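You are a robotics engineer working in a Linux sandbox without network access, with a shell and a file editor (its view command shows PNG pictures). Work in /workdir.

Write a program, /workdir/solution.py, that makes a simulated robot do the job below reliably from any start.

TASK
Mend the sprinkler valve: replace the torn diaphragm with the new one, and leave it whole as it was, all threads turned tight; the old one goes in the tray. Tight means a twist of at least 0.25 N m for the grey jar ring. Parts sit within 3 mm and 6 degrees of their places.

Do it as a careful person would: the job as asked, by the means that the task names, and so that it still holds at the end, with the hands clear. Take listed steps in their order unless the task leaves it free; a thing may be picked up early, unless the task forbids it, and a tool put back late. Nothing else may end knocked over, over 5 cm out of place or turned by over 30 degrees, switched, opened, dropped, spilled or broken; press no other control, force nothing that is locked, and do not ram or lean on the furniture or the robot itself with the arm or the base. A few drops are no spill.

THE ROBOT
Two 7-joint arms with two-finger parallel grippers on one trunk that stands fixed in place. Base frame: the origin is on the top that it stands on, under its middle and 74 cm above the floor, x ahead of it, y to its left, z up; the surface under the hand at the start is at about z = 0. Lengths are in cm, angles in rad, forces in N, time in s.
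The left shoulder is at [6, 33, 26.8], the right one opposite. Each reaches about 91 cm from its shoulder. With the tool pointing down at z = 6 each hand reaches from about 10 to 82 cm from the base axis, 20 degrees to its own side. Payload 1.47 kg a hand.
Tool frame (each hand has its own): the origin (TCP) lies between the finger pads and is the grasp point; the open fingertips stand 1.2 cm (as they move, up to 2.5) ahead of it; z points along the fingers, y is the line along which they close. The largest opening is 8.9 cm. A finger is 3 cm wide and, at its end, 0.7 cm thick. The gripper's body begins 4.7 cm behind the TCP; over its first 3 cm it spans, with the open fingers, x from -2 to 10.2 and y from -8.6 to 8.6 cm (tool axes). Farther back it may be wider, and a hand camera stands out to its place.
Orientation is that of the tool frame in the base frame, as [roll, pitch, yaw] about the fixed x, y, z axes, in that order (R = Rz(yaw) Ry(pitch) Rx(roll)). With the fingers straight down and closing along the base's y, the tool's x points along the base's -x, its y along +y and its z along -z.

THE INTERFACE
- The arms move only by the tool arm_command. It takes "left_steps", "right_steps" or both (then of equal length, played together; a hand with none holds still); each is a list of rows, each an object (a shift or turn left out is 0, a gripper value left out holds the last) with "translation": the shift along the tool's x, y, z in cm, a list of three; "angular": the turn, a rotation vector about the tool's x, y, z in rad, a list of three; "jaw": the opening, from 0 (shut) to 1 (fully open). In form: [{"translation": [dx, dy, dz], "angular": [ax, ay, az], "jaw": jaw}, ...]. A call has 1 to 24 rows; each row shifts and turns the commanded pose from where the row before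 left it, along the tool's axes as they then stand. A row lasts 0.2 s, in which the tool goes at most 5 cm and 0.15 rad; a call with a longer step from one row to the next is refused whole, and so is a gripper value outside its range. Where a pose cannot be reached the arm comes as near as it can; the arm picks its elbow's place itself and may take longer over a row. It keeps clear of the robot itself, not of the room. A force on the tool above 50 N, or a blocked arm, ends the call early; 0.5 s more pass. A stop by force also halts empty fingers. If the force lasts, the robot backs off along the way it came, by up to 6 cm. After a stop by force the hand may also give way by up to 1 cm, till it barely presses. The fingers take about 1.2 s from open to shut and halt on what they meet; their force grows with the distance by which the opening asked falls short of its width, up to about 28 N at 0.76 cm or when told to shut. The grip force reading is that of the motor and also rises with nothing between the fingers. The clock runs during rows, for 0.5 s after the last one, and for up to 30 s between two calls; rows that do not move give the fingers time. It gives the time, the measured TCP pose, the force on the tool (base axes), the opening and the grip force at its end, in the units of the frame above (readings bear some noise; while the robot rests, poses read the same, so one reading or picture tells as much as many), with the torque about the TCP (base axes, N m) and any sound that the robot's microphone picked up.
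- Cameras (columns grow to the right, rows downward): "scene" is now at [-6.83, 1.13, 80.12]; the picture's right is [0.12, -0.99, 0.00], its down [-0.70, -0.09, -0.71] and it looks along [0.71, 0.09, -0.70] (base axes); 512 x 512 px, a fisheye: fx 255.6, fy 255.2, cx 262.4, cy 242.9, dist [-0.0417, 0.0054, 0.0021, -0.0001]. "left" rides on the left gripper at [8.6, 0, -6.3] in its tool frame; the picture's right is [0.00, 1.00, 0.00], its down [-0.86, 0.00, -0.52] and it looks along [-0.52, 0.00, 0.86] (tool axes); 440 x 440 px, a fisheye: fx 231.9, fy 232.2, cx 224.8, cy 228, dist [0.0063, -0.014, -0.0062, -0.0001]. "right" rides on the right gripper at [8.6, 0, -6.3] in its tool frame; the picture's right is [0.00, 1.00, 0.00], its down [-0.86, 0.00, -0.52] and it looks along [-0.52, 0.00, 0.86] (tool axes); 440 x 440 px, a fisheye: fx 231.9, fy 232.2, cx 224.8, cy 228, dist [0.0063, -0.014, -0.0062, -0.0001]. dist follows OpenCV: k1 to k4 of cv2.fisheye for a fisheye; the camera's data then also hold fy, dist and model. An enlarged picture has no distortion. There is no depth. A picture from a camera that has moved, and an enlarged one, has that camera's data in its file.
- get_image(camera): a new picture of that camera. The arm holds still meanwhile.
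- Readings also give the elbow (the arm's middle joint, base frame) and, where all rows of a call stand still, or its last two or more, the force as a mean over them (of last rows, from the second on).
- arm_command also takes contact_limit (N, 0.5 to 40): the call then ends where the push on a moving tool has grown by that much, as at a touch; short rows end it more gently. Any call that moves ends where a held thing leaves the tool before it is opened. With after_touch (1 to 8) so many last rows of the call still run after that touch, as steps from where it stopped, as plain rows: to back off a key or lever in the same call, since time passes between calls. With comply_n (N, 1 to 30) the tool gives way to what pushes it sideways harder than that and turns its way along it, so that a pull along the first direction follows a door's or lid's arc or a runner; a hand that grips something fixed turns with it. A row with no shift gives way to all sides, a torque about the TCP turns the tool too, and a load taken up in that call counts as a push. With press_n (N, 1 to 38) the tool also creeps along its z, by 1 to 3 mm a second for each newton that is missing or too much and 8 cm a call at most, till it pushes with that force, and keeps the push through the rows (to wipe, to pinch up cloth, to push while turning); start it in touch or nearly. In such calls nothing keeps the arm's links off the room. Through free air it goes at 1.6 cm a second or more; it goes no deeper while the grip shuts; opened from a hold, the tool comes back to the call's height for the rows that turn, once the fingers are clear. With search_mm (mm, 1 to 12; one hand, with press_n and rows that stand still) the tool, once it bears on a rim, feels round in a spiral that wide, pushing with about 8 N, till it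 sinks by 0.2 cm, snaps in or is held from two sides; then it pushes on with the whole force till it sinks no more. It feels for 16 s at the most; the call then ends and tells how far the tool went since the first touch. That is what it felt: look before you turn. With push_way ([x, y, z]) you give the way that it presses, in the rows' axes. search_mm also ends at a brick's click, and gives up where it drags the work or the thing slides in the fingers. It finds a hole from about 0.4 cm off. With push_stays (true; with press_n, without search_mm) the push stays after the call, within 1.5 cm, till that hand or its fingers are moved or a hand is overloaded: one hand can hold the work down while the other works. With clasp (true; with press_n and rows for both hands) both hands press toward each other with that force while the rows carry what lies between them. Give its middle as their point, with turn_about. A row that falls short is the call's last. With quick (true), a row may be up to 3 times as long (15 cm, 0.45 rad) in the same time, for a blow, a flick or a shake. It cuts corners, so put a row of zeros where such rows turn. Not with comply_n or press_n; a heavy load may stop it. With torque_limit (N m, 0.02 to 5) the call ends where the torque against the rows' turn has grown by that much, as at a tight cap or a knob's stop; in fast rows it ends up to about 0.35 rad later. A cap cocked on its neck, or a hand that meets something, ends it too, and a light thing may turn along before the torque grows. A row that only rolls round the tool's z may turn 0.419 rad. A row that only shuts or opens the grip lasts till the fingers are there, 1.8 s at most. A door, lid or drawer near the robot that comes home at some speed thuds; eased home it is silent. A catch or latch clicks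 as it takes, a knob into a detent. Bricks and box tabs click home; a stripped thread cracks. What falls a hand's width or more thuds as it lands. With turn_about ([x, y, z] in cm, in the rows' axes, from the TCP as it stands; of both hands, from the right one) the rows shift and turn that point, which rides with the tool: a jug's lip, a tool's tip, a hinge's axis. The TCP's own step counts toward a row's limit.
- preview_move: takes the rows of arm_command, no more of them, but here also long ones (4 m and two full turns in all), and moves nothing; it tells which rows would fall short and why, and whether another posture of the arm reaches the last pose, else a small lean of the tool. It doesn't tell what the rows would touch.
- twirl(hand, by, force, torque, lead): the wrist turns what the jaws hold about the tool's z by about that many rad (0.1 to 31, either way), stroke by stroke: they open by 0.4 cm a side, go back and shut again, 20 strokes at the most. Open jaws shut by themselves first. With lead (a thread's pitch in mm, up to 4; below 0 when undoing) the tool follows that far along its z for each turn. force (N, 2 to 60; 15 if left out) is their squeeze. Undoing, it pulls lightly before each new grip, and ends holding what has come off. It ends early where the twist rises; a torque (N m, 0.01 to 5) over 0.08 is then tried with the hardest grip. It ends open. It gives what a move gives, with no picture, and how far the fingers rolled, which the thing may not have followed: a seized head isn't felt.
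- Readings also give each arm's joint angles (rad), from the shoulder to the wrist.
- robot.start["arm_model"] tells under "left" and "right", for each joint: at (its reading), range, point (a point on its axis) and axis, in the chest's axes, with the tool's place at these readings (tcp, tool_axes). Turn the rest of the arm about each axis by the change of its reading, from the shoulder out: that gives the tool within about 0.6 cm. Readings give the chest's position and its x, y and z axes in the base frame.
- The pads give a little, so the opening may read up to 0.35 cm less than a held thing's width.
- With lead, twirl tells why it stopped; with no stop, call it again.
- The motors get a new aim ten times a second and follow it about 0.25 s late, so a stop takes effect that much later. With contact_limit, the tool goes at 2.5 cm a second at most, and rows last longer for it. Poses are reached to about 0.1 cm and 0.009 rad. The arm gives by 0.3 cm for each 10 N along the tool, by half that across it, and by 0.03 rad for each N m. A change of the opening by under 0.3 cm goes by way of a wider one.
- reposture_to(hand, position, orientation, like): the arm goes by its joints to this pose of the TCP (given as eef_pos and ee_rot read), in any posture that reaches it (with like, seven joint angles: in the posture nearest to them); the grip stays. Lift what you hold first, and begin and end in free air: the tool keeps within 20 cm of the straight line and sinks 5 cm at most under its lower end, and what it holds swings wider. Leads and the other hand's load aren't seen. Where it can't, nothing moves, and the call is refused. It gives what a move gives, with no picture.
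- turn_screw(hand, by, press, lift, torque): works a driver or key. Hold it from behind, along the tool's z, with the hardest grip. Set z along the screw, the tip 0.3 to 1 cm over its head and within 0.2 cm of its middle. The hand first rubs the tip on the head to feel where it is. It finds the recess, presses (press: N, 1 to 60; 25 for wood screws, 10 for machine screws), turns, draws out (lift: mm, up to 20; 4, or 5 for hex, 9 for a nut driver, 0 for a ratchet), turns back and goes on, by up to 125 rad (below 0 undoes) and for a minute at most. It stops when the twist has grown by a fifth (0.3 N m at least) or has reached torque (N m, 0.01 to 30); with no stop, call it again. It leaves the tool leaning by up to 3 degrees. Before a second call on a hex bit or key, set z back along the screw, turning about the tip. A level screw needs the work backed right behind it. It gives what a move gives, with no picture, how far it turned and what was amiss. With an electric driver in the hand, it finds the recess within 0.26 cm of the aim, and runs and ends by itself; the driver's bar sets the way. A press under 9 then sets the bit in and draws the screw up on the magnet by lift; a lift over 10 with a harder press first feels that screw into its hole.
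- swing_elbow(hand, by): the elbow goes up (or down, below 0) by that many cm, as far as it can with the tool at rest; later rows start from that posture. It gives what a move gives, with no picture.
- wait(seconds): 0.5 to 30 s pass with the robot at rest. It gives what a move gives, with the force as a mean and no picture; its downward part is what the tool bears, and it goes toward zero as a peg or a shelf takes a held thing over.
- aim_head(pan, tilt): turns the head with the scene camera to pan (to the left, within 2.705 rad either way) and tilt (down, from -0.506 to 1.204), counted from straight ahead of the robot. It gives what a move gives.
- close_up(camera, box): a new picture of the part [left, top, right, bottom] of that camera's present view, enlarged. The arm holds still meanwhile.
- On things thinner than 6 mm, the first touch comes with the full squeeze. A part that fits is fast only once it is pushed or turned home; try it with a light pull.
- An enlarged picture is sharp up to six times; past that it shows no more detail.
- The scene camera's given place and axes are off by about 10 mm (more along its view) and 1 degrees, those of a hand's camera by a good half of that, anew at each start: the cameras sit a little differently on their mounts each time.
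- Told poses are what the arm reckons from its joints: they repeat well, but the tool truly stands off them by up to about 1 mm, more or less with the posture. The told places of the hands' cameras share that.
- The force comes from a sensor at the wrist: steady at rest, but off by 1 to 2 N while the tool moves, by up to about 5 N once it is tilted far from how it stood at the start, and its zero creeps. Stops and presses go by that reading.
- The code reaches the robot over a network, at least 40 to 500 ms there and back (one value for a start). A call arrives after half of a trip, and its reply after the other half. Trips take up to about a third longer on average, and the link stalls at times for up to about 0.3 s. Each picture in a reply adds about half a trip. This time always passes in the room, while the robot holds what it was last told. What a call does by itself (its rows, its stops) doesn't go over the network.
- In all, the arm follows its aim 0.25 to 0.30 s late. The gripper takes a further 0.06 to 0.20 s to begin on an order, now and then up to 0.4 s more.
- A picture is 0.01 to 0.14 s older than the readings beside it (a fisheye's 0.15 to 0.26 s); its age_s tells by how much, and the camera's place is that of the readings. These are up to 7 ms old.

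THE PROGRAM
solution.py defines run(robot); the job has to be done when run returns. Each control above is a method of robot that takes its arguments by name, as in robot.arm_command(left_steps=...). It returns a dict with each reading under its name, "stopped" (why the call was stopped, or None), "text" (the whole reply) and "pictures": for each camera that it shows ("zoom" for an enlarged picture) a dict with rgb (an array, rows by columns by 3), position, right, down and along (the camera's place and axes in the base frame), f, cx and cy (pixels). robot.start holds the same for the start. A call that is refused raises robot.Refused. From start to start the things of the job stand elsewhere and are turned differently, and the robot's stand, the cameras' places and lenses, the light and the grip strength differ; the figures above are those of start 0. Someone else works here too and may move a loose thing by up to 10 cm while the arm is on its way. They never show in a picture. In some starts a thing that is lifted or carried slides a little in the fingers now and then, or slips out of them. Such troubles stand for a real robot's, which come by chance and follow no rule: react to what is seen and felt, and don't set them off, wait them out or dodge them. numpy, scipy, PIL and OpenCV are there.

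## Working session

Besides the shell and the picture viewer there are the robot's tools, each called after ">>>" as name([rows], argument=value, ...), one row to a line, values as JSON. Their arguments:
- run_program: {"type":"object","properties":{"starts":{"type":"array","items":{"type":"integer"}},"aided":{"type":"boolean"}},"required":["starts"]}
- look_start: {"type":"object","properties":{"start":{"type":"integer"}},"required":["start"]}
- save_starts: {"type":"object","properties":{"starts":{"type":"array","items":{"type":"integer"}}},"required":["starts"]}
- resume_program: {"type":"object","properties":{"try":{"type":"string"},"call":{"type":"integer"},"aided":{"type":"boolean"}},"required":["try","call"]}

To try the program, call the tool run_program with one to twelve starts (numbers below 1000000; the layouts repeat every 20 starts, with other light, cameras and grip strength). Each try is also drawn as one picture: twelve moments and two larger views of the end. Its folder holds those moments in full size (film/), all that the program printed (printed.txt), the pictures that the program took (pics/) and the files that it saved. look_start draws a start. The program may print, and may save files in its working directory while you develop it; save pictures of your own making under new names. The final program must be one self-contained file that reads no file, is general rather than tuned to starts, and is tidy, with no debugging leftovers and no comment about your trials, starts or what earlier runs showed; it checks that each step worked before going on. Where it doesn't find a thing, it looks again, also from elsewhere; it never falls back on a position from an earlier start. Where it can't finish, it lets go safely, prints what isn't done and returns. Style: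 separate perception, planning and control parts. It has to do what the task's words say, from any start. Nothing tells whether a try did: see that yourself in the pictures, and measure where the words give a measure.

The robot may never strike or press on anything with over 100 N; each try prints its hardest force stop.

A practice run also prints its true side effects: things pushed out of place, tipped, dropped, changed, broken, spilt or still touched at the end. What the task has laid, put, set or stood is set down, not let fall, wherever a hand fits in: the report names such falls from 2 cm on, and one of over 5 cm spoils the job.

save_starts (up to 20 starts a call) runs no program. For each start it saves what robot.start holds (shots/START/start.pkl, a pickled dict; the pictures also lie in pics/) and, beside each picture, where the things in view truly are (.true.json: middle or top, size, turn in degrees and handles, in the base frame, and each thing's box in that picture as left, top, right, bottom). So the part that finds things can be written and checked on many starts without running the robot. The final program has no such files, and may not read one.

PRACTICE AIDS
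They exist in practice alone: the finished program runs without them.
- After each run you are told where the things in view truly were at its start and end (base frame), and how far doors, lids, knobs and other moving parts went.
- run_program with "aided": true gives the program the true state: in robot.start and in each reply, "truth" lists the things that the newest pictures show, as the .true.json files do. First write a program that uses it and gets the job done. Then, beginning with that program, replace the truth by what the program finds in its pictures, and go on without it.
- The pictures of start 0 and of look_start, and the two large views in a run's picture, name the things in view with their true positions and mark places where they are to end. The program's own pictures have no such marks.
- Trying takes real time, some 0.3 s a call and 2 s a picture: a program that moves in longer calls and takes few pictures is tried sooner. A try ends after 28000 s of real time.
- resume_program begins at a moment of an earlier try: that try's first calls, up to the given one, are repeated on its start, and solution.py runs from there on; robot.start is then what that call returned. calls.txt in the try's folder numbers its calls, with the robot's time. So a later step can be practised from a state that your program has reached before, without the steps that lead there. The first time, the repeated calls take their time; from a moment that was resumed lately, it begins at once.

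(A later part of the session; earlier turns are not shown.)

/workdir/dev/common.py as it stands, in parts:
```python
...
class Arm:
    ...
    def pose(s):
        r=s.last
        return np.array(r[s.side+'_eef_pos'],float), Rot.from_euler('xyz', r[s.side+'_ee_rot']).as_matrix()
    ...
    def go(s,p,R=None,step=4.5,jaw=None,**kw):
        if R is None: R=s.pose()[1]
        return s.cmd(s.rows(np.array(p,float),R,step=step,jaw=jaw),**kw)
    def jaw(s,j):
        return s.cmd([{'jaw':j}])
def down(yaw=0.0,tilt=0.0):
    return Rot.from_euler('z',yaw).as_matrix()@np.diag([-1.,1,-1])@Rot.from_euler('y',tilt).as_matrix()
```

>>> run_program(starts=[0], aided=true)

```text
start 0: the program ran to its end; ended at 16 s after 17 calls; force stops 0; side effects: none; picture: runs/003_start0/film.png
truly, at the start (base frame, cm): new diaphragm middle [17.5, 2.5, 1.6], turned 87.0 degrees; green valve bonnet middle [27.5, 11.0, 11.1], turned -90.0 degrees; grey jar ring middle [27.5, 11.0, 8.7], turned -90.0 degrees; scrap tray top [33.0, -12.5, 0.4], turned -90.0 degrees; valve leaflet middle [53.7, 2.7, 13.3], turned -91.0 degrees; tray middle [33.0, -12.5, 1.2], turned -90.0 degrees; orange grommet middle [33.0, -25.0, 1.9], turned -90.0 degrees; saddle washer middle [27.5, -25.0, 1.7], turned -90.0 degrees; washer board middle [27.5, -25.0, 0.8], turned -90.0 degrees; saddle washer middle [22.0, -25.0, 1.7], turned -90.0 degrees; saddle bolt middle [33.5, -32.5, 1.5], turned -90.0 degrees
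truly, at the end (base frame, cm): new diaphragm middle [17.5, 2.5, 1.6], turned 87.0 degrees; green valve bonnet middle [27.5, 11.0, 11.1], turned -90.0 degrees; grey jar ring middle [27.5, 11.0, 8.7], turned -90.0 degrees; scrap tray top [33.0, -12.5, 0.4], turned -90.0 degrees; tray middle [33.0, -12.5, 1.2], turned -90.0 degrees; saddle washer middle [22.0, -25.0, 1.7], turned -90.0 degrees; saddle washer middle [27.5, -25.0, 1.7], turned -90.0 degrees; washer board middle [27.5, -25.0, 0.8], turned -90.0 degrees; orange grommet middle [33.0, -25.0, 1.9], turned -90.0 degrees; saddle bolt middle [33.5, -32.5, 1.5], turned -90.0 degrees; lower saddle half middle [22.5, -34.5, 1.0], turned -90.0 degrees; saddle bolt middle [33.5, -38.0, 1.5], turned -90.0 degrees; valve leaflet middle [53.7, 2.7, 13.3], turned -91.0 degrees; drilled pipe middle [37.6, -54.0, 2.5], turned -90.0 degrees; pipe rest middle [37.5, -54.0, 1.1], turned -90.0 degrees; saddle leaflet middle [55.9, -54.0, 13.3], turned -90.0 degrees
, -0.01, 26.79]
chest axes: [[1.0, 0.0, 0.0], [0.0, 1.0, 0.0], [0.0, 0.0, 1.0]]
head pan, tilt: [0.052, 0.852]
time_s: 12.8
left_eef_pos: [27.49, 10.92, 20.02]
left_ee_rot: [-3.141, 0.0, -3.14]
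left_force: [-0.1, 0.2, 0.0]
left_wrist_torque: [-0.04, -0.01, 0.0]
left_finger_gap: 8.88
left_gripper_force: 0.1
left_joint angles: [1.243, -0.585, -0.403, 2.611, -0.246, 1.089, -2.124]
left_elbow: [4.01, 45.19, 53.9]
right_eef_pos: [30.03, -30.0, 35.01]
right_ee_rot: [3.141, 0.0, 3.142]
right_force: [-0.2, 0.2, 0.1]
right_wrist_torque: [-0.02, -0.02, 0.01]
right_finger_gap: 8.88
right_gripper_force: 0.1
right_joint angles: [0.496, -0.829, -0.216, 2.339, -0.159, 1.62, -2.803]
right_elbow: [-9.41, -42.61, 50.39]
left joints allow a turn about the tool's z of: [1.745, -6.283]
chest position: [-0.0, -0.01, 26.79]
chest axes: [[1.0, 0.0, 0.0], [0.0, 1.0, 0.0], [0.0, 0.0, 1.0]]
head pan, tilt: [0.052, 0.852]
time_s: 15.0
left_eef_pos: [17.51, 2.64, 19.98]
left_ee_rot: [-3.142, -0.002, 3.136]
left_force: [-0.1, 0.1, -0.6]
left_wrist_torque: [-0.01, -0.01, 0.0]
left_finger_gap: 8.88
left_gripper_force: 0.1
left_joint angles: [1.398, -0.478, -0.176, 2.571, -0.093, 1.044, -1.861]
left_elbow: [5.4, 41.89, 55.19]
right_eef_pos: [30.03, -30.0, 35.01]
right_ee_rot: [3.141, 0.0, 3.142]
right_force: [-0.1, -0.2, 0.1]
right_wrist_torque: [0.03, -0.01, 0.01]
right_finger_gap: 8.88
right_gripper_force: 0.0
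right_joint angles: [0.496, -0.831, -0.216, 2.339, -0.159, 1.62, -2.803]
right_elbow: [-9.41, -42.61, 50.39]
left joints allow a turn about the tool's z of: [2.094, -5.934]
chest position: [-0.0, -0.01, 26.79]
chest axes: [[1.0, 0.0, 0.0], [0.0, 1.0, 0.0], [0.0, 0.0, 1.0]]
head pan, tilt: [0.052, 0.852]
time_s: 16.2
left_eef_pos: [17.53, 2.52, 12.03]
left_ee_rot: [3.14, -0.002, -3.138]
left_force: [0.0, -0.1, 0.0]
left_wrist_torque: [0.02, 0.0, 0.0]
left_finger_gap: 8.88
left_gripper_force: 0.2
left_joint angles: [1.393, -0.321, -0.188, 2.7, -0.086, 0.763, -1.864]
left_elbow: [6.19, 37.51, 56.18]
right_eef_pos: [30.03, -30.01, 35.01]
right_ee_rot: [3.141, 0.0, 3.142]
right_force: [-0.1, 0.1, 0.3]
right_wrist_torque: [-0.02, -0.02, 0.0]
right_finger_gap: 8.88
right_gripper_force: 0.1
right_joint angles: [0.496, -0.829, -0.216, 2.339, -0.161, 1.62, -2.803]
right_elbow: [-9.41, -42.61, 50.39]
left joints allow a turn about the tool's z of: [1.92, -5.76]
chest position: [-0.0, -0.01, 26.79]
chest axes: [[1.0, 0.0, 0.0], [0.0, 1.0, 0.0], [0.0, 0.0, 1.0]]
head pan, tilt: [0.052, 0.852]
```

```bash
cd /workdir/runs/003_start0; ls . pics; cat calls.txt; head -60 printed.txt | cut -c1-400
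```

```text
.:
calls.txt
film
film.png
pics
printed.txt
solution.py

pics:
000_left.json
000_left.png
000_right.json
000_right.png
000_scene.json
000_scene.png
005_scene.json
005_scene.png
006_zoom.json
006_zoom.png
007_zoom.json
007_zoom.png
009_zoom.json
009_zoom.png
010_zoom.json
010_zoom.png
011_zoom.json
011_zoom.png
013_zoom.json
013_zoom.png
016_zoom.json
016_zoom.png
019_zoom.json
019_zoom.png
1 2.8 s arm_command
2 4.9 s arm_command
3 6.0 s aim_head
4 6.2 s get_image
5 6.3 s close_up
6 6.5 s close_up
7 8.8 s arm_command
8 8.9 s close_up
9 9.1 s close_up
10 9.2 s close_up
11 10.8 s arm_command
12 10.8 s close_up
13 12.8 s arm_command
14 12.9 s close_up
15 15.0 s arm_command
16 16.2 s arm_command
17 16.3 s close_up
time_s: 2.8
left_eef_pos: [32.08, 22.45, 37.77]
left_ee_rot: [3.141, 0.0, -3.14]
left_force: [0.4, 0.0, 0.1]
left_wrist_torque: [0.01, 0.06, 0.0]
left_finger_gap: 8.88
left_gripper_force: 0.0
left_joint angles: [1.133, -0.756, -0.447, 2.162, -0.302, 1.681, -2.377]
left_elbow: [0.98, 49.1, 51.4]
right_eef_pos: [30.04, -30.0, 35.02]
right_ee_rot: [3.141, 0.0, 3.142]
right_force: [0.0, 0.2, 0.1]
right_wrist_torque: [-0.02, 0.0, -0.01]
right_finger_gap: 8.88
right_gripper_force: 0.2
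right_joint angles: [0.496, -0.829, -0.216, 2.339, -0.159, 1.62, -2.803]
right_elbow: [-9.41, -42.61, 50.39]
right joints allow a turn about the tool's z of: [6.283, -1.92]
chest position: [-0.0, -0.01, 26.79]
chest axes: [[1.0, 0.0, 0.0], [0.0, 1.0, 0.0], [0.0, 0.0, 1.0]]
head pan, tilt: [0.122, 0.777]
dict_keys(['stopped', 'text', 'time_s', 'left_eef_pos', 'left_ee_rot', 'left_force', 'left_wrist_torque', 'left_finger_gap', 'left_gripper_force', 'left_joint angles', 'left_elbow', 'right_eef_pos', 'right_ee_rot', 'right_force', 'right_wrist_torque', 'right_finger_gap', 'right_gripper_force', 'right_joint angles', 'right_elbow', "right joints allow a turn about the tool's z of", 'chest position',
time_s: 6.0
left_eef_pos: [30.05, 34.89, 35.0]
left_ee_rot: [3.141, 0.0, 3.142]
left_force: [0.0, 0.1, -0.1]
left_wrist_torque: [-0.01, 0.01, 0.0]
left_finger_gap: 8.88
left_gripper_force: 0.1
left_joint angles: [0.981, -1.054, -0.531, 2.306, -0.468, 1.798, -2.555]
left_elbow: [-4.71, 53.81, 45.2]
right_eef_pos: [30.03, -30.01, 35.02]
right_ee_rot: [3.141, 0.0, 3.142]
right_force: [0.1, 0.1, 0.2]
right_wrist_torque: [-0.01, 0.0, 0.0]
right_finger_gap: 8.88
right_gripper_force: 0.1
right_joint angles: [0.496, -0.829, -0.216, 2.339, -0.159, 1.62, -2.803]
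right_elbow: [-9.41, -42.61, 50.39]
chest position: [-0.0, -0.01, 26.79]
chest axes: [[1.0, 0.0, 0.0], [0.0, 1.0, 0.0], [0.0, 0.0, 1.0]]
head pan, tilt: [0.052, 0.852]
3.48 times; it has an f, cx and cy of its own
{'position': array([-7.21,  0.46, 79.45]), 'right': array([ 0.0522, -0.9986,  0.    ]), 'down': array([-0.751 , -0.0392, -0.6591]), 'along': array([ 0.6582,  0.0344, -0.752 ]), 'f': 890.4, 'cx': 265.2, 'cy': 247.8, 'age_s': 0.199} (512, 512, 3)
time_s: 10.8
left_eef_pos: [21.94, 11.08, 21.9]
left_ee_rot: [-3.14, 0.002, -3.14]
left_force: [-0.2, 0.2, 0.1]
left_wrist_torque: [-0.01, -0.01, 0.0]
left_finger_gap: 8.88
left_gripper_force: 0.1
left_joint angles: [1.271, -0.744, -0.281, 2.669, -0.204, 1.201, -2.004]
left_elbow: [2.6, 48.8, 51.8]
right_eef_pos: [30.03, -30.0, 35.01]
right_ee_rot: [3.141, 0.0, 3.142]
right_force: [-0.1, 0.0, 0.1]
right_wrist_torque: [0.0, -0.02, 0.01]
right_finger_gap: 8.88
right_gripper_force: 0.0
right_joint angles: [0.496, -0.831, -0.216, 2.339, -0.159, 1.62, -2.803]
```

View /workdir/runs/003_start0/pics/006_zoom.png

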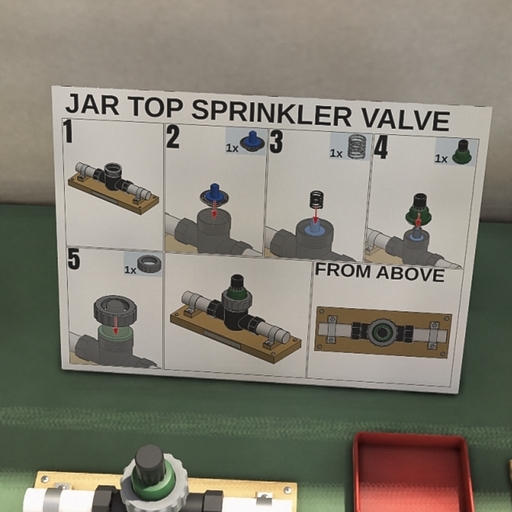

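```bash
cd /workdir; cat > dev/mont.py <<'EOF'
import sys
from PIL import Image, ImageDraw
out=sys.argv[1]; cols=int(sys.argv[2]); size=int(sys.argv[3]); files=sys.argv[4:]
rows=(len(files)+cols-1)//cols
im=Image.new('RGB',(cols*size,rows*size))
for k,f in enumerate(files):
    rot=f.endswith('@'); f=f.rstrip('@')
    a=Image.open(f).convert('RGB'); s=size/max(a.size); a=a.resize((int(a.size[0]*s),int(a.size[1]*s)),Image.LANCZOS)
    if rot: a=a.rotate(180)
    ImageDraw.Draw(a).text((3,3),'/'.join(f.split('/')[-3:]).replace('/pics',''),fill=(255,255,0))
    im.paste(a,((k%cols)*size,(k//cols)*size))
im.save(out)
EOF
P=runs/003_start0/pics; python3 dev/mont.py pics/a.png 3 520 $P/009_zoom.png@ $P/010_zoom.png@ $P/011_zoom.png@ $P/007_zoom.png $P/013_zoom.png $P/019_zoom.png
```

```text
(no output)
```

View /workdir/pics/a.png

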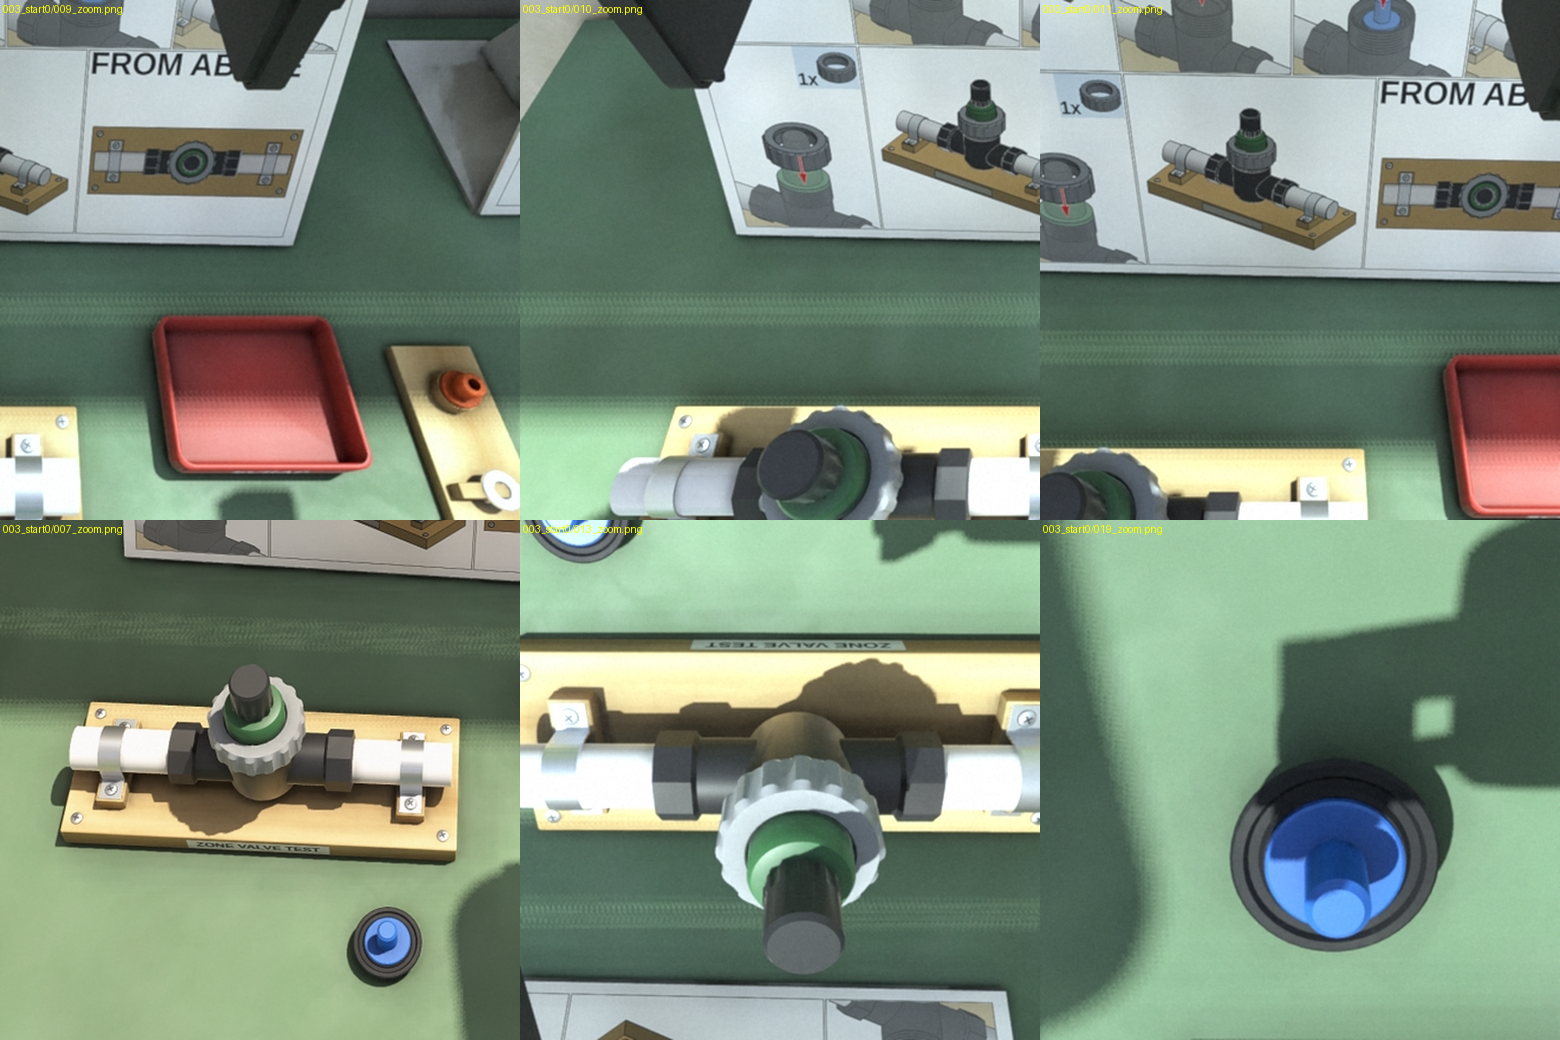

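```bash
cd /workdir; cat >> dev/common.py <<'EOF'
CAM_P=np.array([8.6,0,-6.3]); CAM_A=np.arctan2(0.5175,0.8557)
def look_pose(target,dist,azim,elev):
    """camera looks at target, heading azim, looking down by elev"""
    R=Rot.from_euler('z',azim).as_matrix()@np.diag([-1.,1,-1])@Rot.from_euler('y',-(np.pi/2-elev-CAM_A)).as_matrix()
    along=R@np.array([-np.sin(CAM_A),0,np.cos(CAM_A)])
    c=np.array(target,float)-dist*along
    return c-R@CAM_P,R
def project(pic,P):
    d=np.atleast_2d(P)-pic['position']
    x,y,z=d@pic['right'],d@pic['down'],d@pic['along']
    if pic.get('model')=='fisheye':
        r=np.hypot(x,y)+1e-12; th=np.arctan2(r,z); k=pic['dist']
        td=th*(1+k[0]*th**2+k[1]*th**4+k[2]*th**6+k[3]*th**8)
        return np.stack([pic['cx']+pic['f']*td*x/r,pic['cy']+pic['fy']*td*y/r],1)
    return np.stack([pic['cx']+pic['f']*x/z,pic['cy']+pic['f']*y/z],1)
def zoom(robot,cam,P,half):
    pic=robot.get_image(camera=cam)['pictures'][cam]
    u,v=project(pic,P)[0]; n=pic['rgb'].shape[0]
    u=np.clip(u,half,n-half); v=np.clip(v,half,n-half)
    return robot.close_up(camera=cam,box=[int(u-half),int(v-half),int(u+half),int(v+half)])
def brief(r,side,tag=''):
    print(tag,'t',r['time_s'],r[side+'_eef_pos'],r[side+'_ee_rot'],'F',r[side+'_force'],'T',r[side+'_wrist_torque'],'gap',r[side+'_finger_gap'],r[side+'_gripper_force'],'stop',r['stopped'])
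    known=('time_s','left_','right_','chest','head','left joints','right joints')
    for l in r['text'].split('\n'):
        if not l.startswith(known): print('    >',l)
def truth(r,names=('ring','bonnet','spring','diaphragm')):
    for t in r.get('truth',[]):
        if any(n in t['name'] for n in names): print('    T',t['name'],t.get('centre'),t.get('size'),t.get('yaw'),t.get('tilt'),t.get('foot_top_z'))
EOF
cat dev/common.py > solution.py; cat >> solution.py <<'EOF'
def run(robot):
    L=Arm(robot,'left');R=Arm(robot,'right')
    V=np.array([27.5,11,0])
    p,Ro=look_pose(V+[0,0,9],22,np.pi/2-0.5,0.35)
    r=R.go([22,-15,32],Ro); r=R.go(p,Ro); brief(r,'right')
    r=zoom(robot,'right',V+[0,0,9],60); truth(r)
    r=L.go(V+[0,0,25],down(0)); 
    r=L.go(V+[0,0,10.2],down(0),step=2); brief(r,'left')
    r=zoom(robot,'right',V+[0,0,9],60); truth(r)
    r=L.jaw(0.5); brief(r,'left')
    r=zoom(robot,'right',V+[0,0,9],60); truth(r)
    for i in range(8):
        r=robot.twirl(hand='left',by=-3.0,force=30,torque=1.0,lead=-3); L.last=r; brief(r,'left','twirl')
        r=zoom(robot,'right',V+[0,0,9],60); truth(r)
        if r['left_finger_gap']<6: break
EOF
```

```text
(no output)
```

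>>> run_program(starts=[0], aided=true)

```text
start 0: the program crashed; ended at 28 s after 14 calls; force stops 0; side effects: none; picture: runs/004_start0/film.png
truly, at the start (base frame, cm): new diaphragm middle [17.5, 2.5, 1.6], turned 87.0 degrees; green valve bonnet middle [27.5, 11.0, 11.1], turned -90.0 degrees; grey jar ring middle [27.5, 11.0, 8.7], turned -90.0 degrees; scrap tray top [33.0, -12.5, 0.4], turned -90.0 degrees; valve leaflet middle [53.7, 2.7, 13.3], turned -91.0 degrees; tray middle [33.0, -12.5, 1.2], turned -90.0 degrees; orange grommet middle [33.0, -25.0, 1.9], turned -90.0 degrees; saddle washer middle [27.5, -25.0, 1.7], turned -90.0 degrees; washer board middle [27.5, -25.0, 0.8], turned -90.0 degrees; saddle washer middle [22.0, -25.0, 1.7], turned -90.0 degrees; saddle bolt middle [33.5, -32.5, 1.5], turned -90.0 degrees
truly, at the end (base frame, cm): new diaphragm middle [17.5, 2.5, 1.6], turned 87.0 degrees; green valve bonnet middle [27.5, 11.0, 11.2], turned -90.0 degrees; grey jar ring middle [27.5, 11.0, 8.7], turned -51.0 degrees; scrap tray top [33.0, -12.5, 0.4], turned -90.0 degrees; tray middle [33.0, -12.5, 1.2], turned -90.0 degrees; valve leaflet middle [53.7, 2.7, 13.3], turned -91.0 degrees; saddle washer middle [22.0, -25.0, 1.7], turned -90.0 degrees; saddle washer middle [27.5, -25.0, 1.7], turned -90.0 degrees; washer board middle [27.5, -25.0, 0.8], turned -90.0 degrees; orange grommet middle [33.0, -25.0, 1.9], turned -90.0 degrees; saddle bolt middle [33.5, -32.5, 1.5], turned -90.0 degrees; lower saddle half middle [22.5, -34.5, 1.0], turned -90.0 degrees; saddle bolt middle [33.5, -38.0, 1.5], turned -90.0 degrees
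 t 4.4 [22.7, 2.16, 16.99] [3.14, 0.672, -2.072] F [-0.9, -0.4, 1.3] T [-0.06, -0.04, -0.06] gap 8.88 0.1 stop None
    T new diaphragm [17.5, 2.5, 1.6] [4.1, 4.1, 3.2] 87.0 0 [0.0, 3.2]
    T green valve bonnet [27.5, 11.0, 11.1] [4.8, 4.8, 5.7] -90.0 0 [8.3, 14.0]
    T grey jar ring [27.5, 11.0, 8.7] [5.9, 5.9, 2.0] -90.0 0 [7.7, 9.7]
 t 8.4 [27.57, 10.91, 10.19] [3.142, -0.002, -3.14] F [-0.1, -0.1, 0.0] T [0.03, -0.02, 0.0] gap 8.88 0.0 stop None
    T new diaphragm [17.5, 2.5, 1.6] [4.1, 4.1, 3.2] 87.0 0 [0.0, 3.2]
    T green valve bonnet [27.5, 11.0, 11.1] [4.8, 4.8, 5.7] -90.0 0 [8.3, 14.0]
    T grey jar ring [27.5, 11.0, 8.7] [5.9, 5.9, 2.0] -90.0 0 [7.7, 9.7]
 t 10.4 [27.52, 11.0, 10.21] [-3.136, -0.002, -3.14] F [-0.8, 2.8, 0.7] T [0.1, 0.01, 0.01] gap 5.84 27.6 stop None
    T new diaphragm [17.5, 2.5, 1.6] [4.1, 4.1, 3.2] 87.0 0 [0.0, 3.2]
    T green valve bonnet [27.5, 11.0, 11.1] [4.8, 4.8, 5.7] -90.0 0 [8.3, 14.0]
    T grey jar ring [27.5, 11.0, 8.7] [5.9, 5.9, 2.0] -90.0 0 [7.7, 9.7]
twirl t 27.5 [27.01, 11.52, 10.36] [-2.956, -0.051, -2.259] F [-6.4, 7.7, 0.6] T [-0.62, -0.44, -0.94] gap 7.32 0.1 stop the twist at the wrist rose to the torque asked for
    > fingers rolled: -0.768
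    > strokes: 2
    > stopped: the twist at the wrist rose to the torque asked for
    T new diaphragm [17.5, 2.5, 1.6] [4.1, 4.1, 3.2] 87.0 0 [0.0, 3.2]
    T green valve bonnet [27.5, 11.0, 11.2] [4.8, 4.8, 5.7] -90.0 0 [8.3, 14.0]
    T grey jar ring [27.5, 11.0, 8.7] [5.9, 5.9, 2.0] -51.0 0 [7.7, 9.7]
Traceback (most recent call last):
  File "solution.py", line 75, in run
    if r['left_finger_gap']<6: break
       ~^^^^^^^^^^^^^^^^^^^
KeyError: 'left_finger_gap'
```

View /workdir/runs/004_start0/film.png

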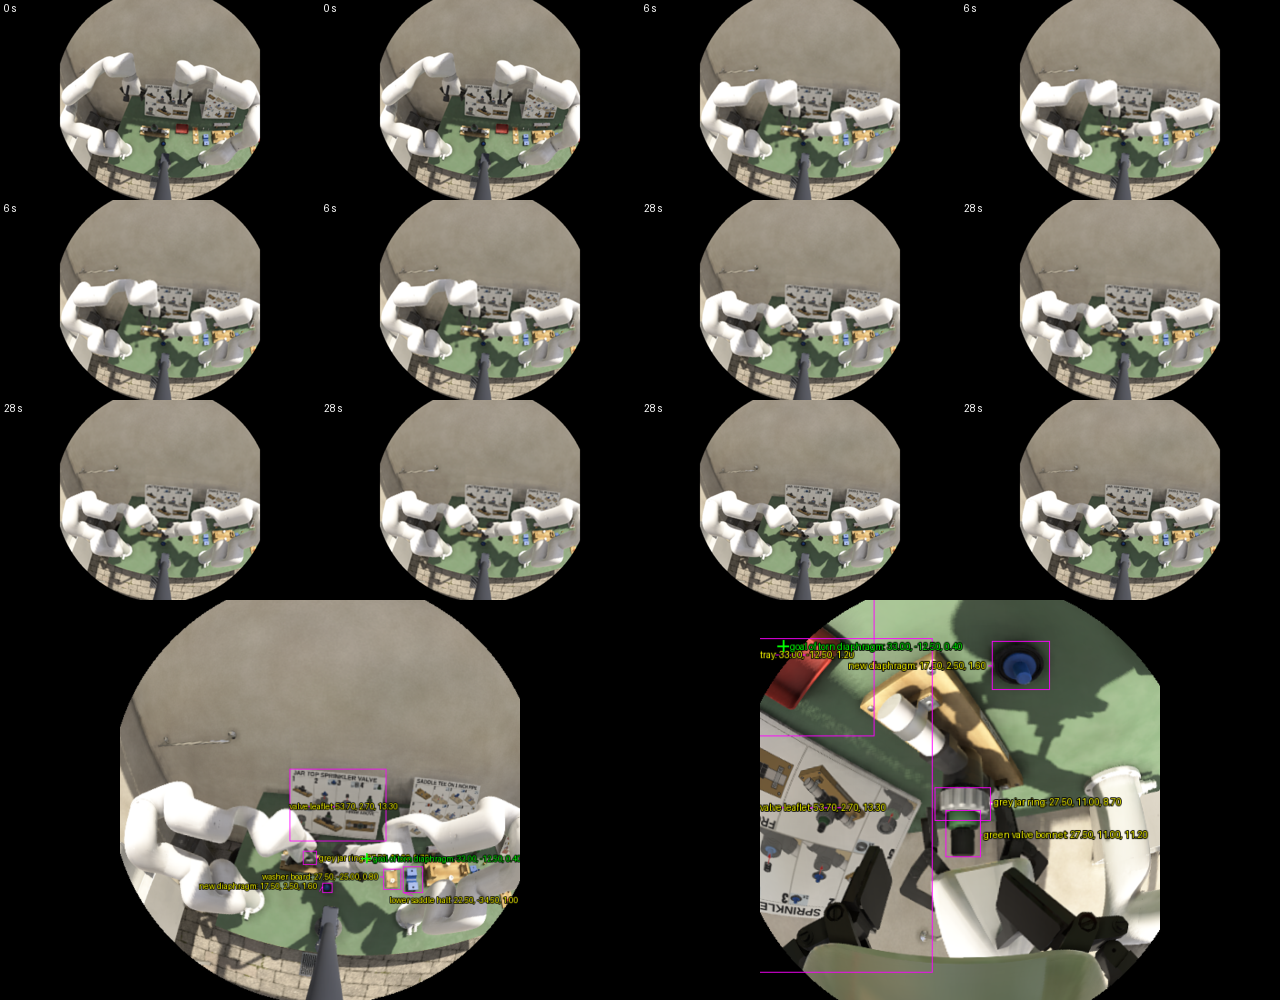

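```bash
cd /workdir; P=runs/004_start0/pics; python3 dev/mont.py pics/a.png 4 400 $P/*zoom.png; ls $P; cat runs/004_start0/calls.txt
```

```text
000_left.json
000_left.png
000_right.json
000_right.png
000_scene.json
000_scene.png
003_right.json
003_right.png
004_zoom.json
004_zoom.png
008_right.json
008_right.png
009_zoom.json
009_zoom.png
011_right.json
011_right.png
012_zoom.json
012_zoom.png
015_right.json
015_right.png
016_zoom.json
016_zoom.png
1 2.4 s arm_command
2 4.4 s arm_command
3 4.5 s get_image
4 4.7 s close_up
5 6.2 s arm_command
6 8.4 s arm_command
7 8.6 s get_image
8 8.7 s close_up
9 10.4 s arm_command
10 10.5 s get_image
11 10.7 s close_up
12 27.5 s twirl
13 27.6 s get_image
14 27.8 s close_up
```

View /workdir/pics/a.png

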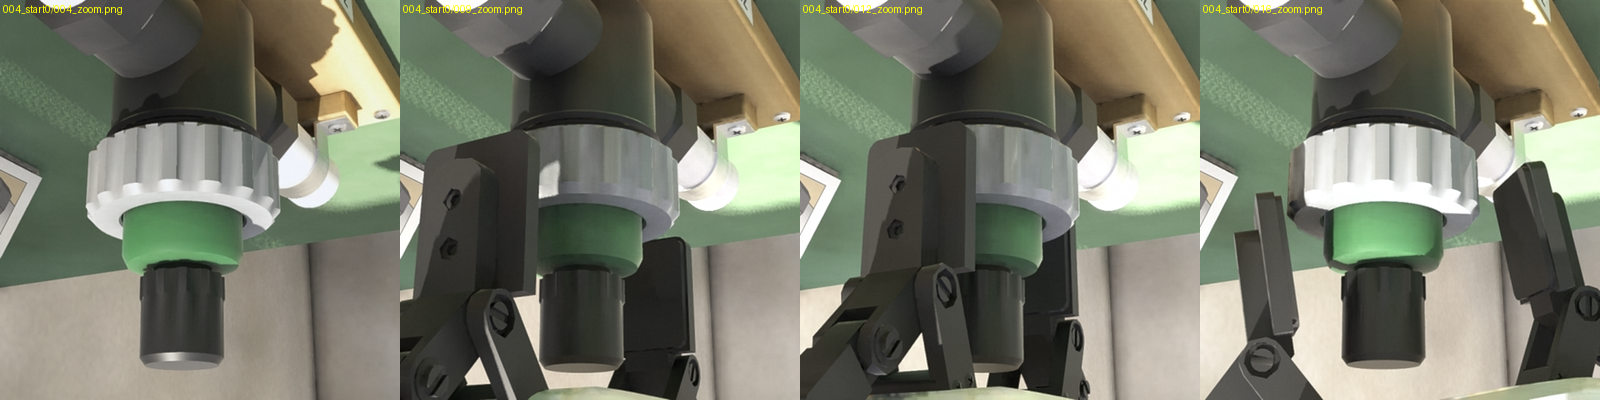

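```bash
cd /workdir; cat dev/common.py > solution.py; cat >> solution.py <<'EOF'
def run(robot):
    L=Arm(robot,'left');R=Arm(robot,'right')
    V=np.array([27.5,11,0])
    p,Ro=look_pose(V+[0,0,9],38,np.pi/2-0.25,0.25)
    r=R.go([22,-22,32],Ro); r=R.go(p,Ro); brief(r,'right')
    r=L.go(V+[0,0,25],down(0)); 
    r=L.go(V+[0,0,10.2],down(0),step=2); brief(r,'left')
    r=zoom(robot,'right',V+[0,0,9],38); truth(r)
    for i in range(10):
        r=robot.twirl(hand='left',by=-3.0,force=30,torque=1.0,lead=-3); L.last=r; brief(r,'left','twirl')
        g=r['left_finger_gap']
        r=zoom(robot,'right',V+[0,0,9],38); truth(r,('ring','bonnet'))
        if g<6: break
EOF
```

```text
(no output)
```

>>> run_program(starts=[0], aided=true)

```text
start 0: the program ran to its end; ended at 162 s after 27 calls; force stops 0; side effects: zv ring is still touched; picture: runs/005_start0/film.png
truly, at the start (base frame, cm): new diaphragm middle [17.5, 2.5, 1.6], turned 87.0 degrees; green valve bonnet middle [27.5, 11.0, 11.1], turned -90.0 degrees; grey jar ring middle [27.5, 11.0, 8.7], turned -90.0 degrees; scrap tray top [33.0, -12.5, 0.4], turned -90.0 degrees; valve leaflet middle [53.7, 2.7, 13.3], turned -91.0 degrees; tray middle [33.0, -12.5, 1.2], turned -90.0 degrees; orange grommet middle [33.0, -25.0, 1.9], turned -90.0 degrees; saddle washer middle [27.5, -25.0, 1.7], turned -90.0 degrees; washer board middle [27.5, -25.0, 0.8], turned -90.0 degrees; saddle washer middle [22.0, -25.0, 1.7], turned -90.0 degrees; saddle bolt middle [33.5, -32.5, 1.5], turned -90.0 degrees
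truly, at the end (base frame, cm): new diaphragm middle [17.5, 2.5, 1.6], turned 87.0 degrees; green valve bonnet middle [27.5, 11.0, 11.2], turned -90.0 degrees; grey jar ring middle [27.4, 11.0, 10.1], turned 3.0 degrees; scrap tray top [33.0, -12.5, 0.4], turned -90.0 degrees; tray middle [33.0, -12.5, 1.2], turned -90.0 degrees; valve leaflet middle [53.7, 2.7, 13.3], turned -91.0 degrees; saddle washer middle [22.0, -25.0, 1.7], turned -90.0 degrees; saddle washer middle [27.5, -25.0, 1.7], turned -90.0 degrees; orange grommet middle [33.0, -25.0, 1.9], turned -90.0 degrees; washer board middle [27.5, -25.0, 0.8], turned -90.0 degrees; lower saddle half middle [22.5, -34.5, 1.0], turned -90.0 degrees; saddle bolt middle [33.5, -32.5, 1.5], turned -90.0 degrees; saddle bolt middle [33.5, -38.0, 1.5], turned -90.0 degrees
]
    T green valve bonnet [27.5, 11.0, 11.1] [4.8, 4.8, 5.7] -90.0 0 [8.3, 14.0]
    T grey jar ring [27.5, 11.0, 8.7] [5.9, 5.9, 2.0] -90.0 0 [7.7, 9.7]
twirl t 19.2 [27.54, 10.99, 10.29] [-3.14, -0.003, -0.145] F [0.1, 0.0, 0.1] T [0.0, 0.01, -0.01] gap 7.24 0.0 stop None
    > fingers rolled: -3.002
    > strokes: 2
    T green valve bonnet [27.5, 11.0, 11.2] [4.8, 4.8, 5.7] -90.0 0 [8.3, 14.0]
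    T grey jar ring [27.5, 11.0, 8.8] [5.9, 5.9, 2.0] 82.0 0 [7.8, 9.8]
twirl t 41.9 [27.49, 10.98, 10.45] [-3.142, -0.004, 0.759] F [0.0, -0.1, 0.1] T [0.01, -0.01, 0.0] gap 7.32 0.1 stop None
    > fingers rolled: -3.002
    > strokes: 3
    T green valve bonnet [27.5, 11.0, 11.2] [4.8, 4.8, 5.7] -90.0 0 [8.3, 14.0]
    T grey jar ring [27.5, 11.0, 9.0] [5.9, 5.9, 2.0] -106.0 0 [8.0, 10.0]
twirl t 64.6 [27.5, 11.0, 10.6] [-3.138, -0.003, 1.67] F [0.0, 0.0, 0.0] T [0.01, -0.01, 0.0] gap 7.2 0.1 stop None
    > fingers rolled: -3.002
    > strokes: 3
    T green valve bonnet [27.5, 11.0, 11.2] [4.8, 4.8, 5.7] -90.0 0 [8.3, 14.0]
    T grey jar ring [27.5, 11.0, 9.1] [5.9, 5.9, 2.0] 66.0 0 [8.1, 10.1]
twirl t 84.4 [27.54, 11.01, 10.8] [-3.129, -0.009, 2.574] F [0.0, -0.3, 0.2] T [0.04, 0.0, -0.01] gap 7.24 0.1 stop None
    > fingers rolled: -3.002
    > strokes: 2
    T green valve bonnet [27.5, 11.0, 11.2] [4.8, 4.8, 5.7] -90.0 0 [8.3, 14.0]
    T grey jar ring [27.5, 11.0, 9.2] [5.9, 5.9, 2.0] -122.0 0 [8.2, 10.2]
twirl t 114.2 [27.58, 11.01, 11.01] [-3.122, -0.001, 2.438] F [0.0, 0.0, 0.5] T [0.01, -0.01, 0.0] gap 7.28 0.0 stop None
    > fingers rolled: -3.002
    > strokes: 3
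    T green valve bonnet [27.5, 11.0, 11.2] [4.8, 4.8, 5.7] -90.0 0 [8.3, 14.0]
    T grey jar ring [27.5, 11.0, 9.3] [5.9, 5.9, 2.0] 50.0 0 [8.3, 10.3]
twirl t 144.3 [27.52, 11.0, 11.12] [-3.123, 0.005, 2.293] F [-0.1, 0.0, -0.1] T [0.0, -0.01, 0.0] gap 7.28 0.0 stop None
    > fingers rolled: -3.002
    > strokes: 3
    T green valve bonnet [27.5, 11.0, 11.2] [4.8, 4.8, 5.7] -90.0 0 [8.3, 14.0]
    T grey jar ring [27.5, 11.0, 9.4] [5.9, 5.9, 2.0] -137.0 0 [8.4, 10.4]
twirl t 161.5 [27.49, 11.04, 11.81] [-3.123, 0.005, 2.643] F [0.2, -0.2, -0.1] T [0.03, 0.03, -0.01] gap 5.8 27.2 stop it has come off its thread and is still held
    > fingers rolled: -2.443
    > strokes: 2
    > stopped: it has come off its thread and is still held
    T green valve bonnet [27.5, 11.0, 11.2] [4.8, 4.8, 5.7] -90.0 0 [8.3, 14.0]
    T grey jar ring [27.4, 11.0, 10.1] [5.9, 5.9, 2.0] 3.0 2 [9.0, 11.2]
```

```bash
cd /workdir; tail -4 runs/005_start0/calls.txt; cat dev/common.py > solution.py; cat >> solution.py <<'EOF'
def run(robot):
    L=Arm(robot,'left');R=Arm(robot,'right')
    V=np.array([27.5,11,0])
    r=robot.wait(seconds=0.5); L.last=R.last=r
    p,Ro=L.pose()
    r=L.go(p+[0,0,8],step=0.7); brief(r,'left','lifted')
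    r=zoom(robot,'right',V+[0,0,14],45); truth(r)
    r=robot.get_image(camera='left')
    Rl=L.pose()[1]; yaw=np.arctan2(-Rl[1,0],-Rl[0,0]); print('yaw',yaw)
    R.last=L.last; r=R.go([22,-28,25]); L.last=r
    r=L.go([27.5,11,22],down(0)); brief(r,'left')
    r=L.go([38,-1,22],down(0)); brief(r,'left')
    r=L.go([38,-1,5],down(0),step=2); brief(r,'left')
    r=L.go([38,-1,1],down(0),step=0.3,contact_limit=3); brief(r,'left','ringdown')
    r=L.jaw(0.9); brief(r,'left')
    r=L.go([38,-1,20],down(0),step=3); truth(r)
    r=L.go([27.5,11,22],down(0)); 
    r=zoom(robot,'left',V+[0,0,11],60); truth(r)
    r=L.go([27.5,11,13.8],down(0),step=2,jaw=0.55); brief(r,'left')
    r=L.jaw(0.0); brief(r,'left','bonnet')
    r=L.go([27.5,11,22],down(0),step=1); brief(r,'left')
    R.last=L.last
    p,Ro=look_pose(V+[0,0,9],38,np.pi/2-0.25,0.25); r=R.go(p,Ro); L.last=r
    r=zoom(robot,'right',V+[0,0,14],45); truth(r)
    r=L.go([17.5,12,22],down(0)); brief(r,'left')
    r=L.go([17.5,12,8],down(0),step=2); brief(r,'left')
    r=L.go([17.5,12,3],down(0),step=0.3,contact_limit=3); brief(r,'left','bonnetdown')
    r=L.jaw(0.6); brief(r,'left')
    r=L.go([17.5,12,22],down(0),step=3); truth(r)
    r=zoom(robot,'right',V+[0,0,9],36); truth(r)
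    r=L.go([27.5,11,18],down(0)); 
    r=zoom(robot,'left',V+[0,0,8],45); truth(r)
    r=L.go([36,11,17],down(0)); 
    r=zoom(robot,'left',V+[0,0,8],45); truth(r)
EOF
```

```text
24 144.6 s close_up
25 161.5 s twirl
26 161.6 s get_image
27 161.8 s close_up
```

>>> resume_program(try="runs/005_start0", call=27, aided=true)

```text
start 0: the program ran to its end; ended at 212 s after 38 calls; force stops 0; side effects: none; picture: runs/006_start0/film.png
truly, at the start (base frame, cm): new diaphragm middle [17.5, 2.5, 1.6], turned 87.0 degrees; green valve bonnet middle [27.5, 11.0, 11.1], turned -90.0 degrees; grey jar ring middle [27.5, 11.0, 8.7], turned -90.0 degrees; scrap tray top [33.0, -12.5, 0.4], turned -90.0 degrees; valve leaflet middle [53.7, 2.7, 13.3], turned -91.0 degrees; tray middle [33.0, -12.5, 1.2], turned -90.0 degrees; orange grommet middle [33.0, -25.0, 1.9], turned -90.0 degrees; saddle washer middle [27.5, -25.0, 1.7], turned -90.0 degrees; washer board middle [27.5, -25.0, 0.8], turned -90.0 degrees; saddle washer middle [22.0, -25.0, 1.7], turned -90.0 degrees; saddle bolt middle [33.5, -32.5, 1.5], turned -90.0 degrees
truly, at the end (base frame, cm): new diaphragm middle [17.5, 2.5, 1.6], turned 87.0 degrees; valve spring middle [27.5, 11.0, 9.6], turned -90.0 degrees; green valve bonnet middle [17.8, 12.2, 2.9], turned -90.0 degrees; grey jar ring middle [37.8, -0.2, 1.0], turned -88.0 degrees; torn diaphragm middle [27.5, 11.0, 8.7], turned -90.0 degrees; scrap tray top [33.0, -12.5, 0.4], turned -90.0 degrees; saddle washer middle [22.0, -25.0, 1.7], turned -90.0 degrees; saddle washer middle [27.5, -25.0, 1.7], turned -90.0 degrees; orange grommet middle [33.0, -25.0, 1.9], turned -90.0 degrees; washer board middle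 [27.5, -25.0, 0.8], turned -90.0 degrees; tray middle [33.0, -12.5, 1.2], turned -90.0 degrees; valve leaflet middle [53.7, 2.7, 13.3], turned -91.0 degrees; lower saddle half middle [22.5, -34.5, 1.0], turned -90.0 degrees; saddle bolt middle [33.5, -32.5, 1.5], turned -90.0 degrees; saddle bolt middle [33.5, -38.0, 1.5], turned -90.0 degrees
 T green valve bonnet [27.4, 11.1, 19.4] [4.8, 4.8, 5.7] -90.0 0 [16.6, 22.3]
    T grey jar ring [37.8, -0.2, 1.0] [5.9, 5.9, 2.0] -88.0 180 [0.0, 2.0]
    T torn diaphragm [27.5, 11.0, 8.7] [4.1, 4.1, 3.2] -90.0 0 [7.1, 10.3]
 t 201.5 [17.48, 11.96, 21.96] [-3.141, 0.002, 3.142] F [0.2, -0.3, -0.2] T [0.05, 0.03, -0.01] gap 2.44 27.7 stop None
 t 203.2 [17.62, 12.14, 13.89] [3.138, -0.007, 3.141] F [0.0, -0.4, -0.6] T [0.06, 0.0, 0.0] gap 2.44 27.9 stop None
    > left hand out of reach, approached as far as the arm can: row 5 (row 5: joint 2, 7 at its end (1 is at the shoulder); short by 1.8 cm and 0.0 rad)
bonnetdown t 206.1 [17.86, 12.28, 12.38] [3.14, -0.016, 3.131] F [0.0, 0.0, -0.5] T [0.01, 0.01, 0.0] gap 2.44 27.7 stop None
    > left hand out of reach, approached as far as the arm can: row 4 (row 4: joint 2, 7 at its end (1 is at the shoulder); short by 0.4 cm and 0.0 rad)
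 t 207.4 [17.86, 12.28, 12.38] [3.14, -0.016, 3.131] F [0.1, -0.2, 0.2] T [0.03, 0.02, 0.0] gap 5.36 0.2 stop None
    T new diaphragm [17.5, 2.5, 1.6] [4.1, 4.1, 3.2] 87.0 0 [0.0, 3.2]
    T valve spring [27.5, 11.0, 9.6] [1.7, 1.7, 2.2] -90.0 0 [8.5, 10.7]
    T green valve bonnet [17.8, 12.2, 2.9] [4.8, 4.8, 5.7] -90.0 0 [0.0, 5.7]
    T grey jar ring [37.8, -0.2, 1.0] [5.9, 5.9, 2.0] -88.0 180 [0.0, 2.0]
    T torn diaphragm [27.5, 11.0, 8.7] [4.1, 4.1, 3.2] -90.0 0 [7.1, 10.3]
    T new diaphragm [17.5, 2.5, 1.6] [4.1, 4.1, 3.2] 87.0 0 [0.0, 3.2]
    T valve spring [27.5, 11.0, 9.6] [1.7, 1.7, 2.2] -90.0 0 [8.5, 10.7]
    T green valve bonnet [17.8, 12.2, 2.9] [4.8, 4.8, 5.7] -90.0 0 [0.0, 5.7]
    T grey jar ring [37.8, -0.2, 1.0] [5.9, 5.9, 2.0] -88.0 180 [0.0, 2.0]
    T torn diaphragm [27.5, 11.0, 8.7] [4.1, 4.1, 3.2] -90.0 0 [7.1, 10.3]
    T new diaphragm [17.5, 2.5, 1.6] [4.1, 4.1, 3.2] 87.0 0 [0.0, 3.2]
    T valve spring [27.5, 11.0, 9.6] [1.7, 1.7, 2.2] -90.0 0 [8.5, 10.7]
    T green valve bonnet [17.8, 12.2, 2.9] [4.8, 4.8, 5.7] -90.0 0 [0.0, 5.7]
    T grey jar ring [37.8, -0.2, 1.0] [5.9, 5.9, 2.0] -88.0 180 [0.0, 2.0]
    T torn diaphragm [27.5, 11.0, 8.7] [4.1, 4.1, 3.2] -90.0 0 [7.1, 10.3]
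    T new diaphragm [17.5, 2.5, 1.6] [4.1, 4.1, 3.2] 87.0 0 [0.0, 3.2]
    T valve spring [27.5, 11.0, 9.6] [1.7, 1.7, 2.2] -90.0 0 [8.5, 10.7]
    T green valve bonnet [17.8, 12.2, 2.9] [4.8, 4.8, 5.7] -90.0 0 [0.0, 5.7]
    T grey jar ring [37.8, -0.2, 1.0] [5.9, 5.9, 2.0] -88.0 180 [0.0, 2.0]
    T torn diaphragm [27.5, 11.0, 8.7] [4.1, 4.1, 3.2] -90.0 0 [7.1, 10.3]
```

```bash
cd /workdir; P=runs/006_start0/pics; python3 dev/mont.py pics/a.png 3 500 $(ls $P/*zoom.png | tail -6); grep -v "^    T" runs/006_start0/printed.txt | head -20; ls $P | grep png | tail -20
```

```text
lifted t 166.0 [27.48, 11.1, 19.86] [-3.122, 0.005, 2.642] F [0.0, -0.3, -0.1] T [0.04, 0.01, -0.01] gap 5.76 27.2 stop None
yaw -0.49959265358979327
 t 168.8 [27.5, 11.0, 21.98] [3.14, -0.002, 3.141] F [0.0, 0.0, 0.0] T [0.0, 0.01, 0.01] gap 5.76 26.6 stop None
 t 169.7 [28.9, 9.37, 22.04] [3.138, -0.003, 3.141] F [0.3, 0.0, 0.2] T [0.01, 0.04, 0.0] gap 5.76 26.7 stop None
    > left hand out of reach, approached as far as the arm can: row 1 (row 1: the arm would meet the robot's body; short by 1.9 cm and 0.0 rad)
 t 170.5 [28.91, 9.39, 22.04] [3.138, -0.002, -3.14] F [0.2, -0.1, 0.0] T [0.01, 0.03, 0.0] gap 5.76 26.5 stop None
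    > left hand out of reach, approached as far as the arm can: row 1 (row 1: the arm would meet the robot's body; short by 2.0 cm and 0.0 rad)
ringdown t 190.0 [28.91, 9.39, 22.04] [3.138, -0.002, -3.14] F [-0.1, -0.1, -0.2] T [0.01, -0.01, 0.0] gap 5.76 26.7 stop None
 t 191.2 [28.91, 9.39, 22.04] [3.138, -0.002, -3.14] F [0.0, -0.1, -0.1] T [0.02, 0.0, 0.0] gap 7.96 0.0 stop None
 t 195.0 [27.51, 11.02, 13.75] [3.14, 0.0, 3.142] F [0.1, 0.0, 0.2] T [0.01, 0.02, 0.0] gap 4.88 0.1 stop None
bonnet t 196.6 [27.51, 11.02, 13.75] [-3.141, 0.002, 3.142] F [0.0, -0.3, 0.2] T [0.06, 0.02, 0.0] gap 2.44 28.2 stop None
 t 199.1 [27.46, 11.04, 22.1] [-3.141, 0.002, -3.14] F [0.0, -0.2, -0.8] T [0.03, 0.01, 0.0] gap 2.44 27.8 stop None
 t 201.5 [17.48, 11.96, 21.96] [-3.141, 0.002, 3.142] F [0.2, -0.3, -0.2] T [0.05, 0.03, -0.01] gap 2.44 27.7 stop None
 t 203.2 [17.62, 12.14, 13.89] [3.138, -0.007, 3.141] F [0.0, -0.4, -0.6] T [0.06, 0.0, 0.0] gap 2.44 27.9 stop None
    > left hand out of reach, approached as far as the arm can: row 5 (row 5: joint 2, 7 at its end (1 is at the shoulder); short by 1.8 cm and 0.0 rad)
bonnetdown t 206.1 [17.86, 12.28, 12.38] [3.14, -0.016, 3.131] F [0.0, 0.0, -0.5] T [0.01, 0.01, 0.0] gap 2.44 27.7 stop None
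    > left hand out of reach, approached as far as the arm can: row 4 (row 4: joint 2, 7 at its end (1 is at the shoulder); short by 0.4 cm and 0.0 rad)
 t 207.4 [17.86, 12.28, 12.38] [3.14, -0.016, 3.131] F [0.1, -0.2, 0.2] T [0.03, 0.02, 0.0] gap 5.36 0.2 stop None
036_zoom.png
039_right.png
040_zoom.png
041_left.png
056_left.png
057_zoom.png
062_right.png
063_zoom.png
071_right.png
072_zoom.png
074_left.png
075_zoom.png
077_left.png
078_zoom.png
```

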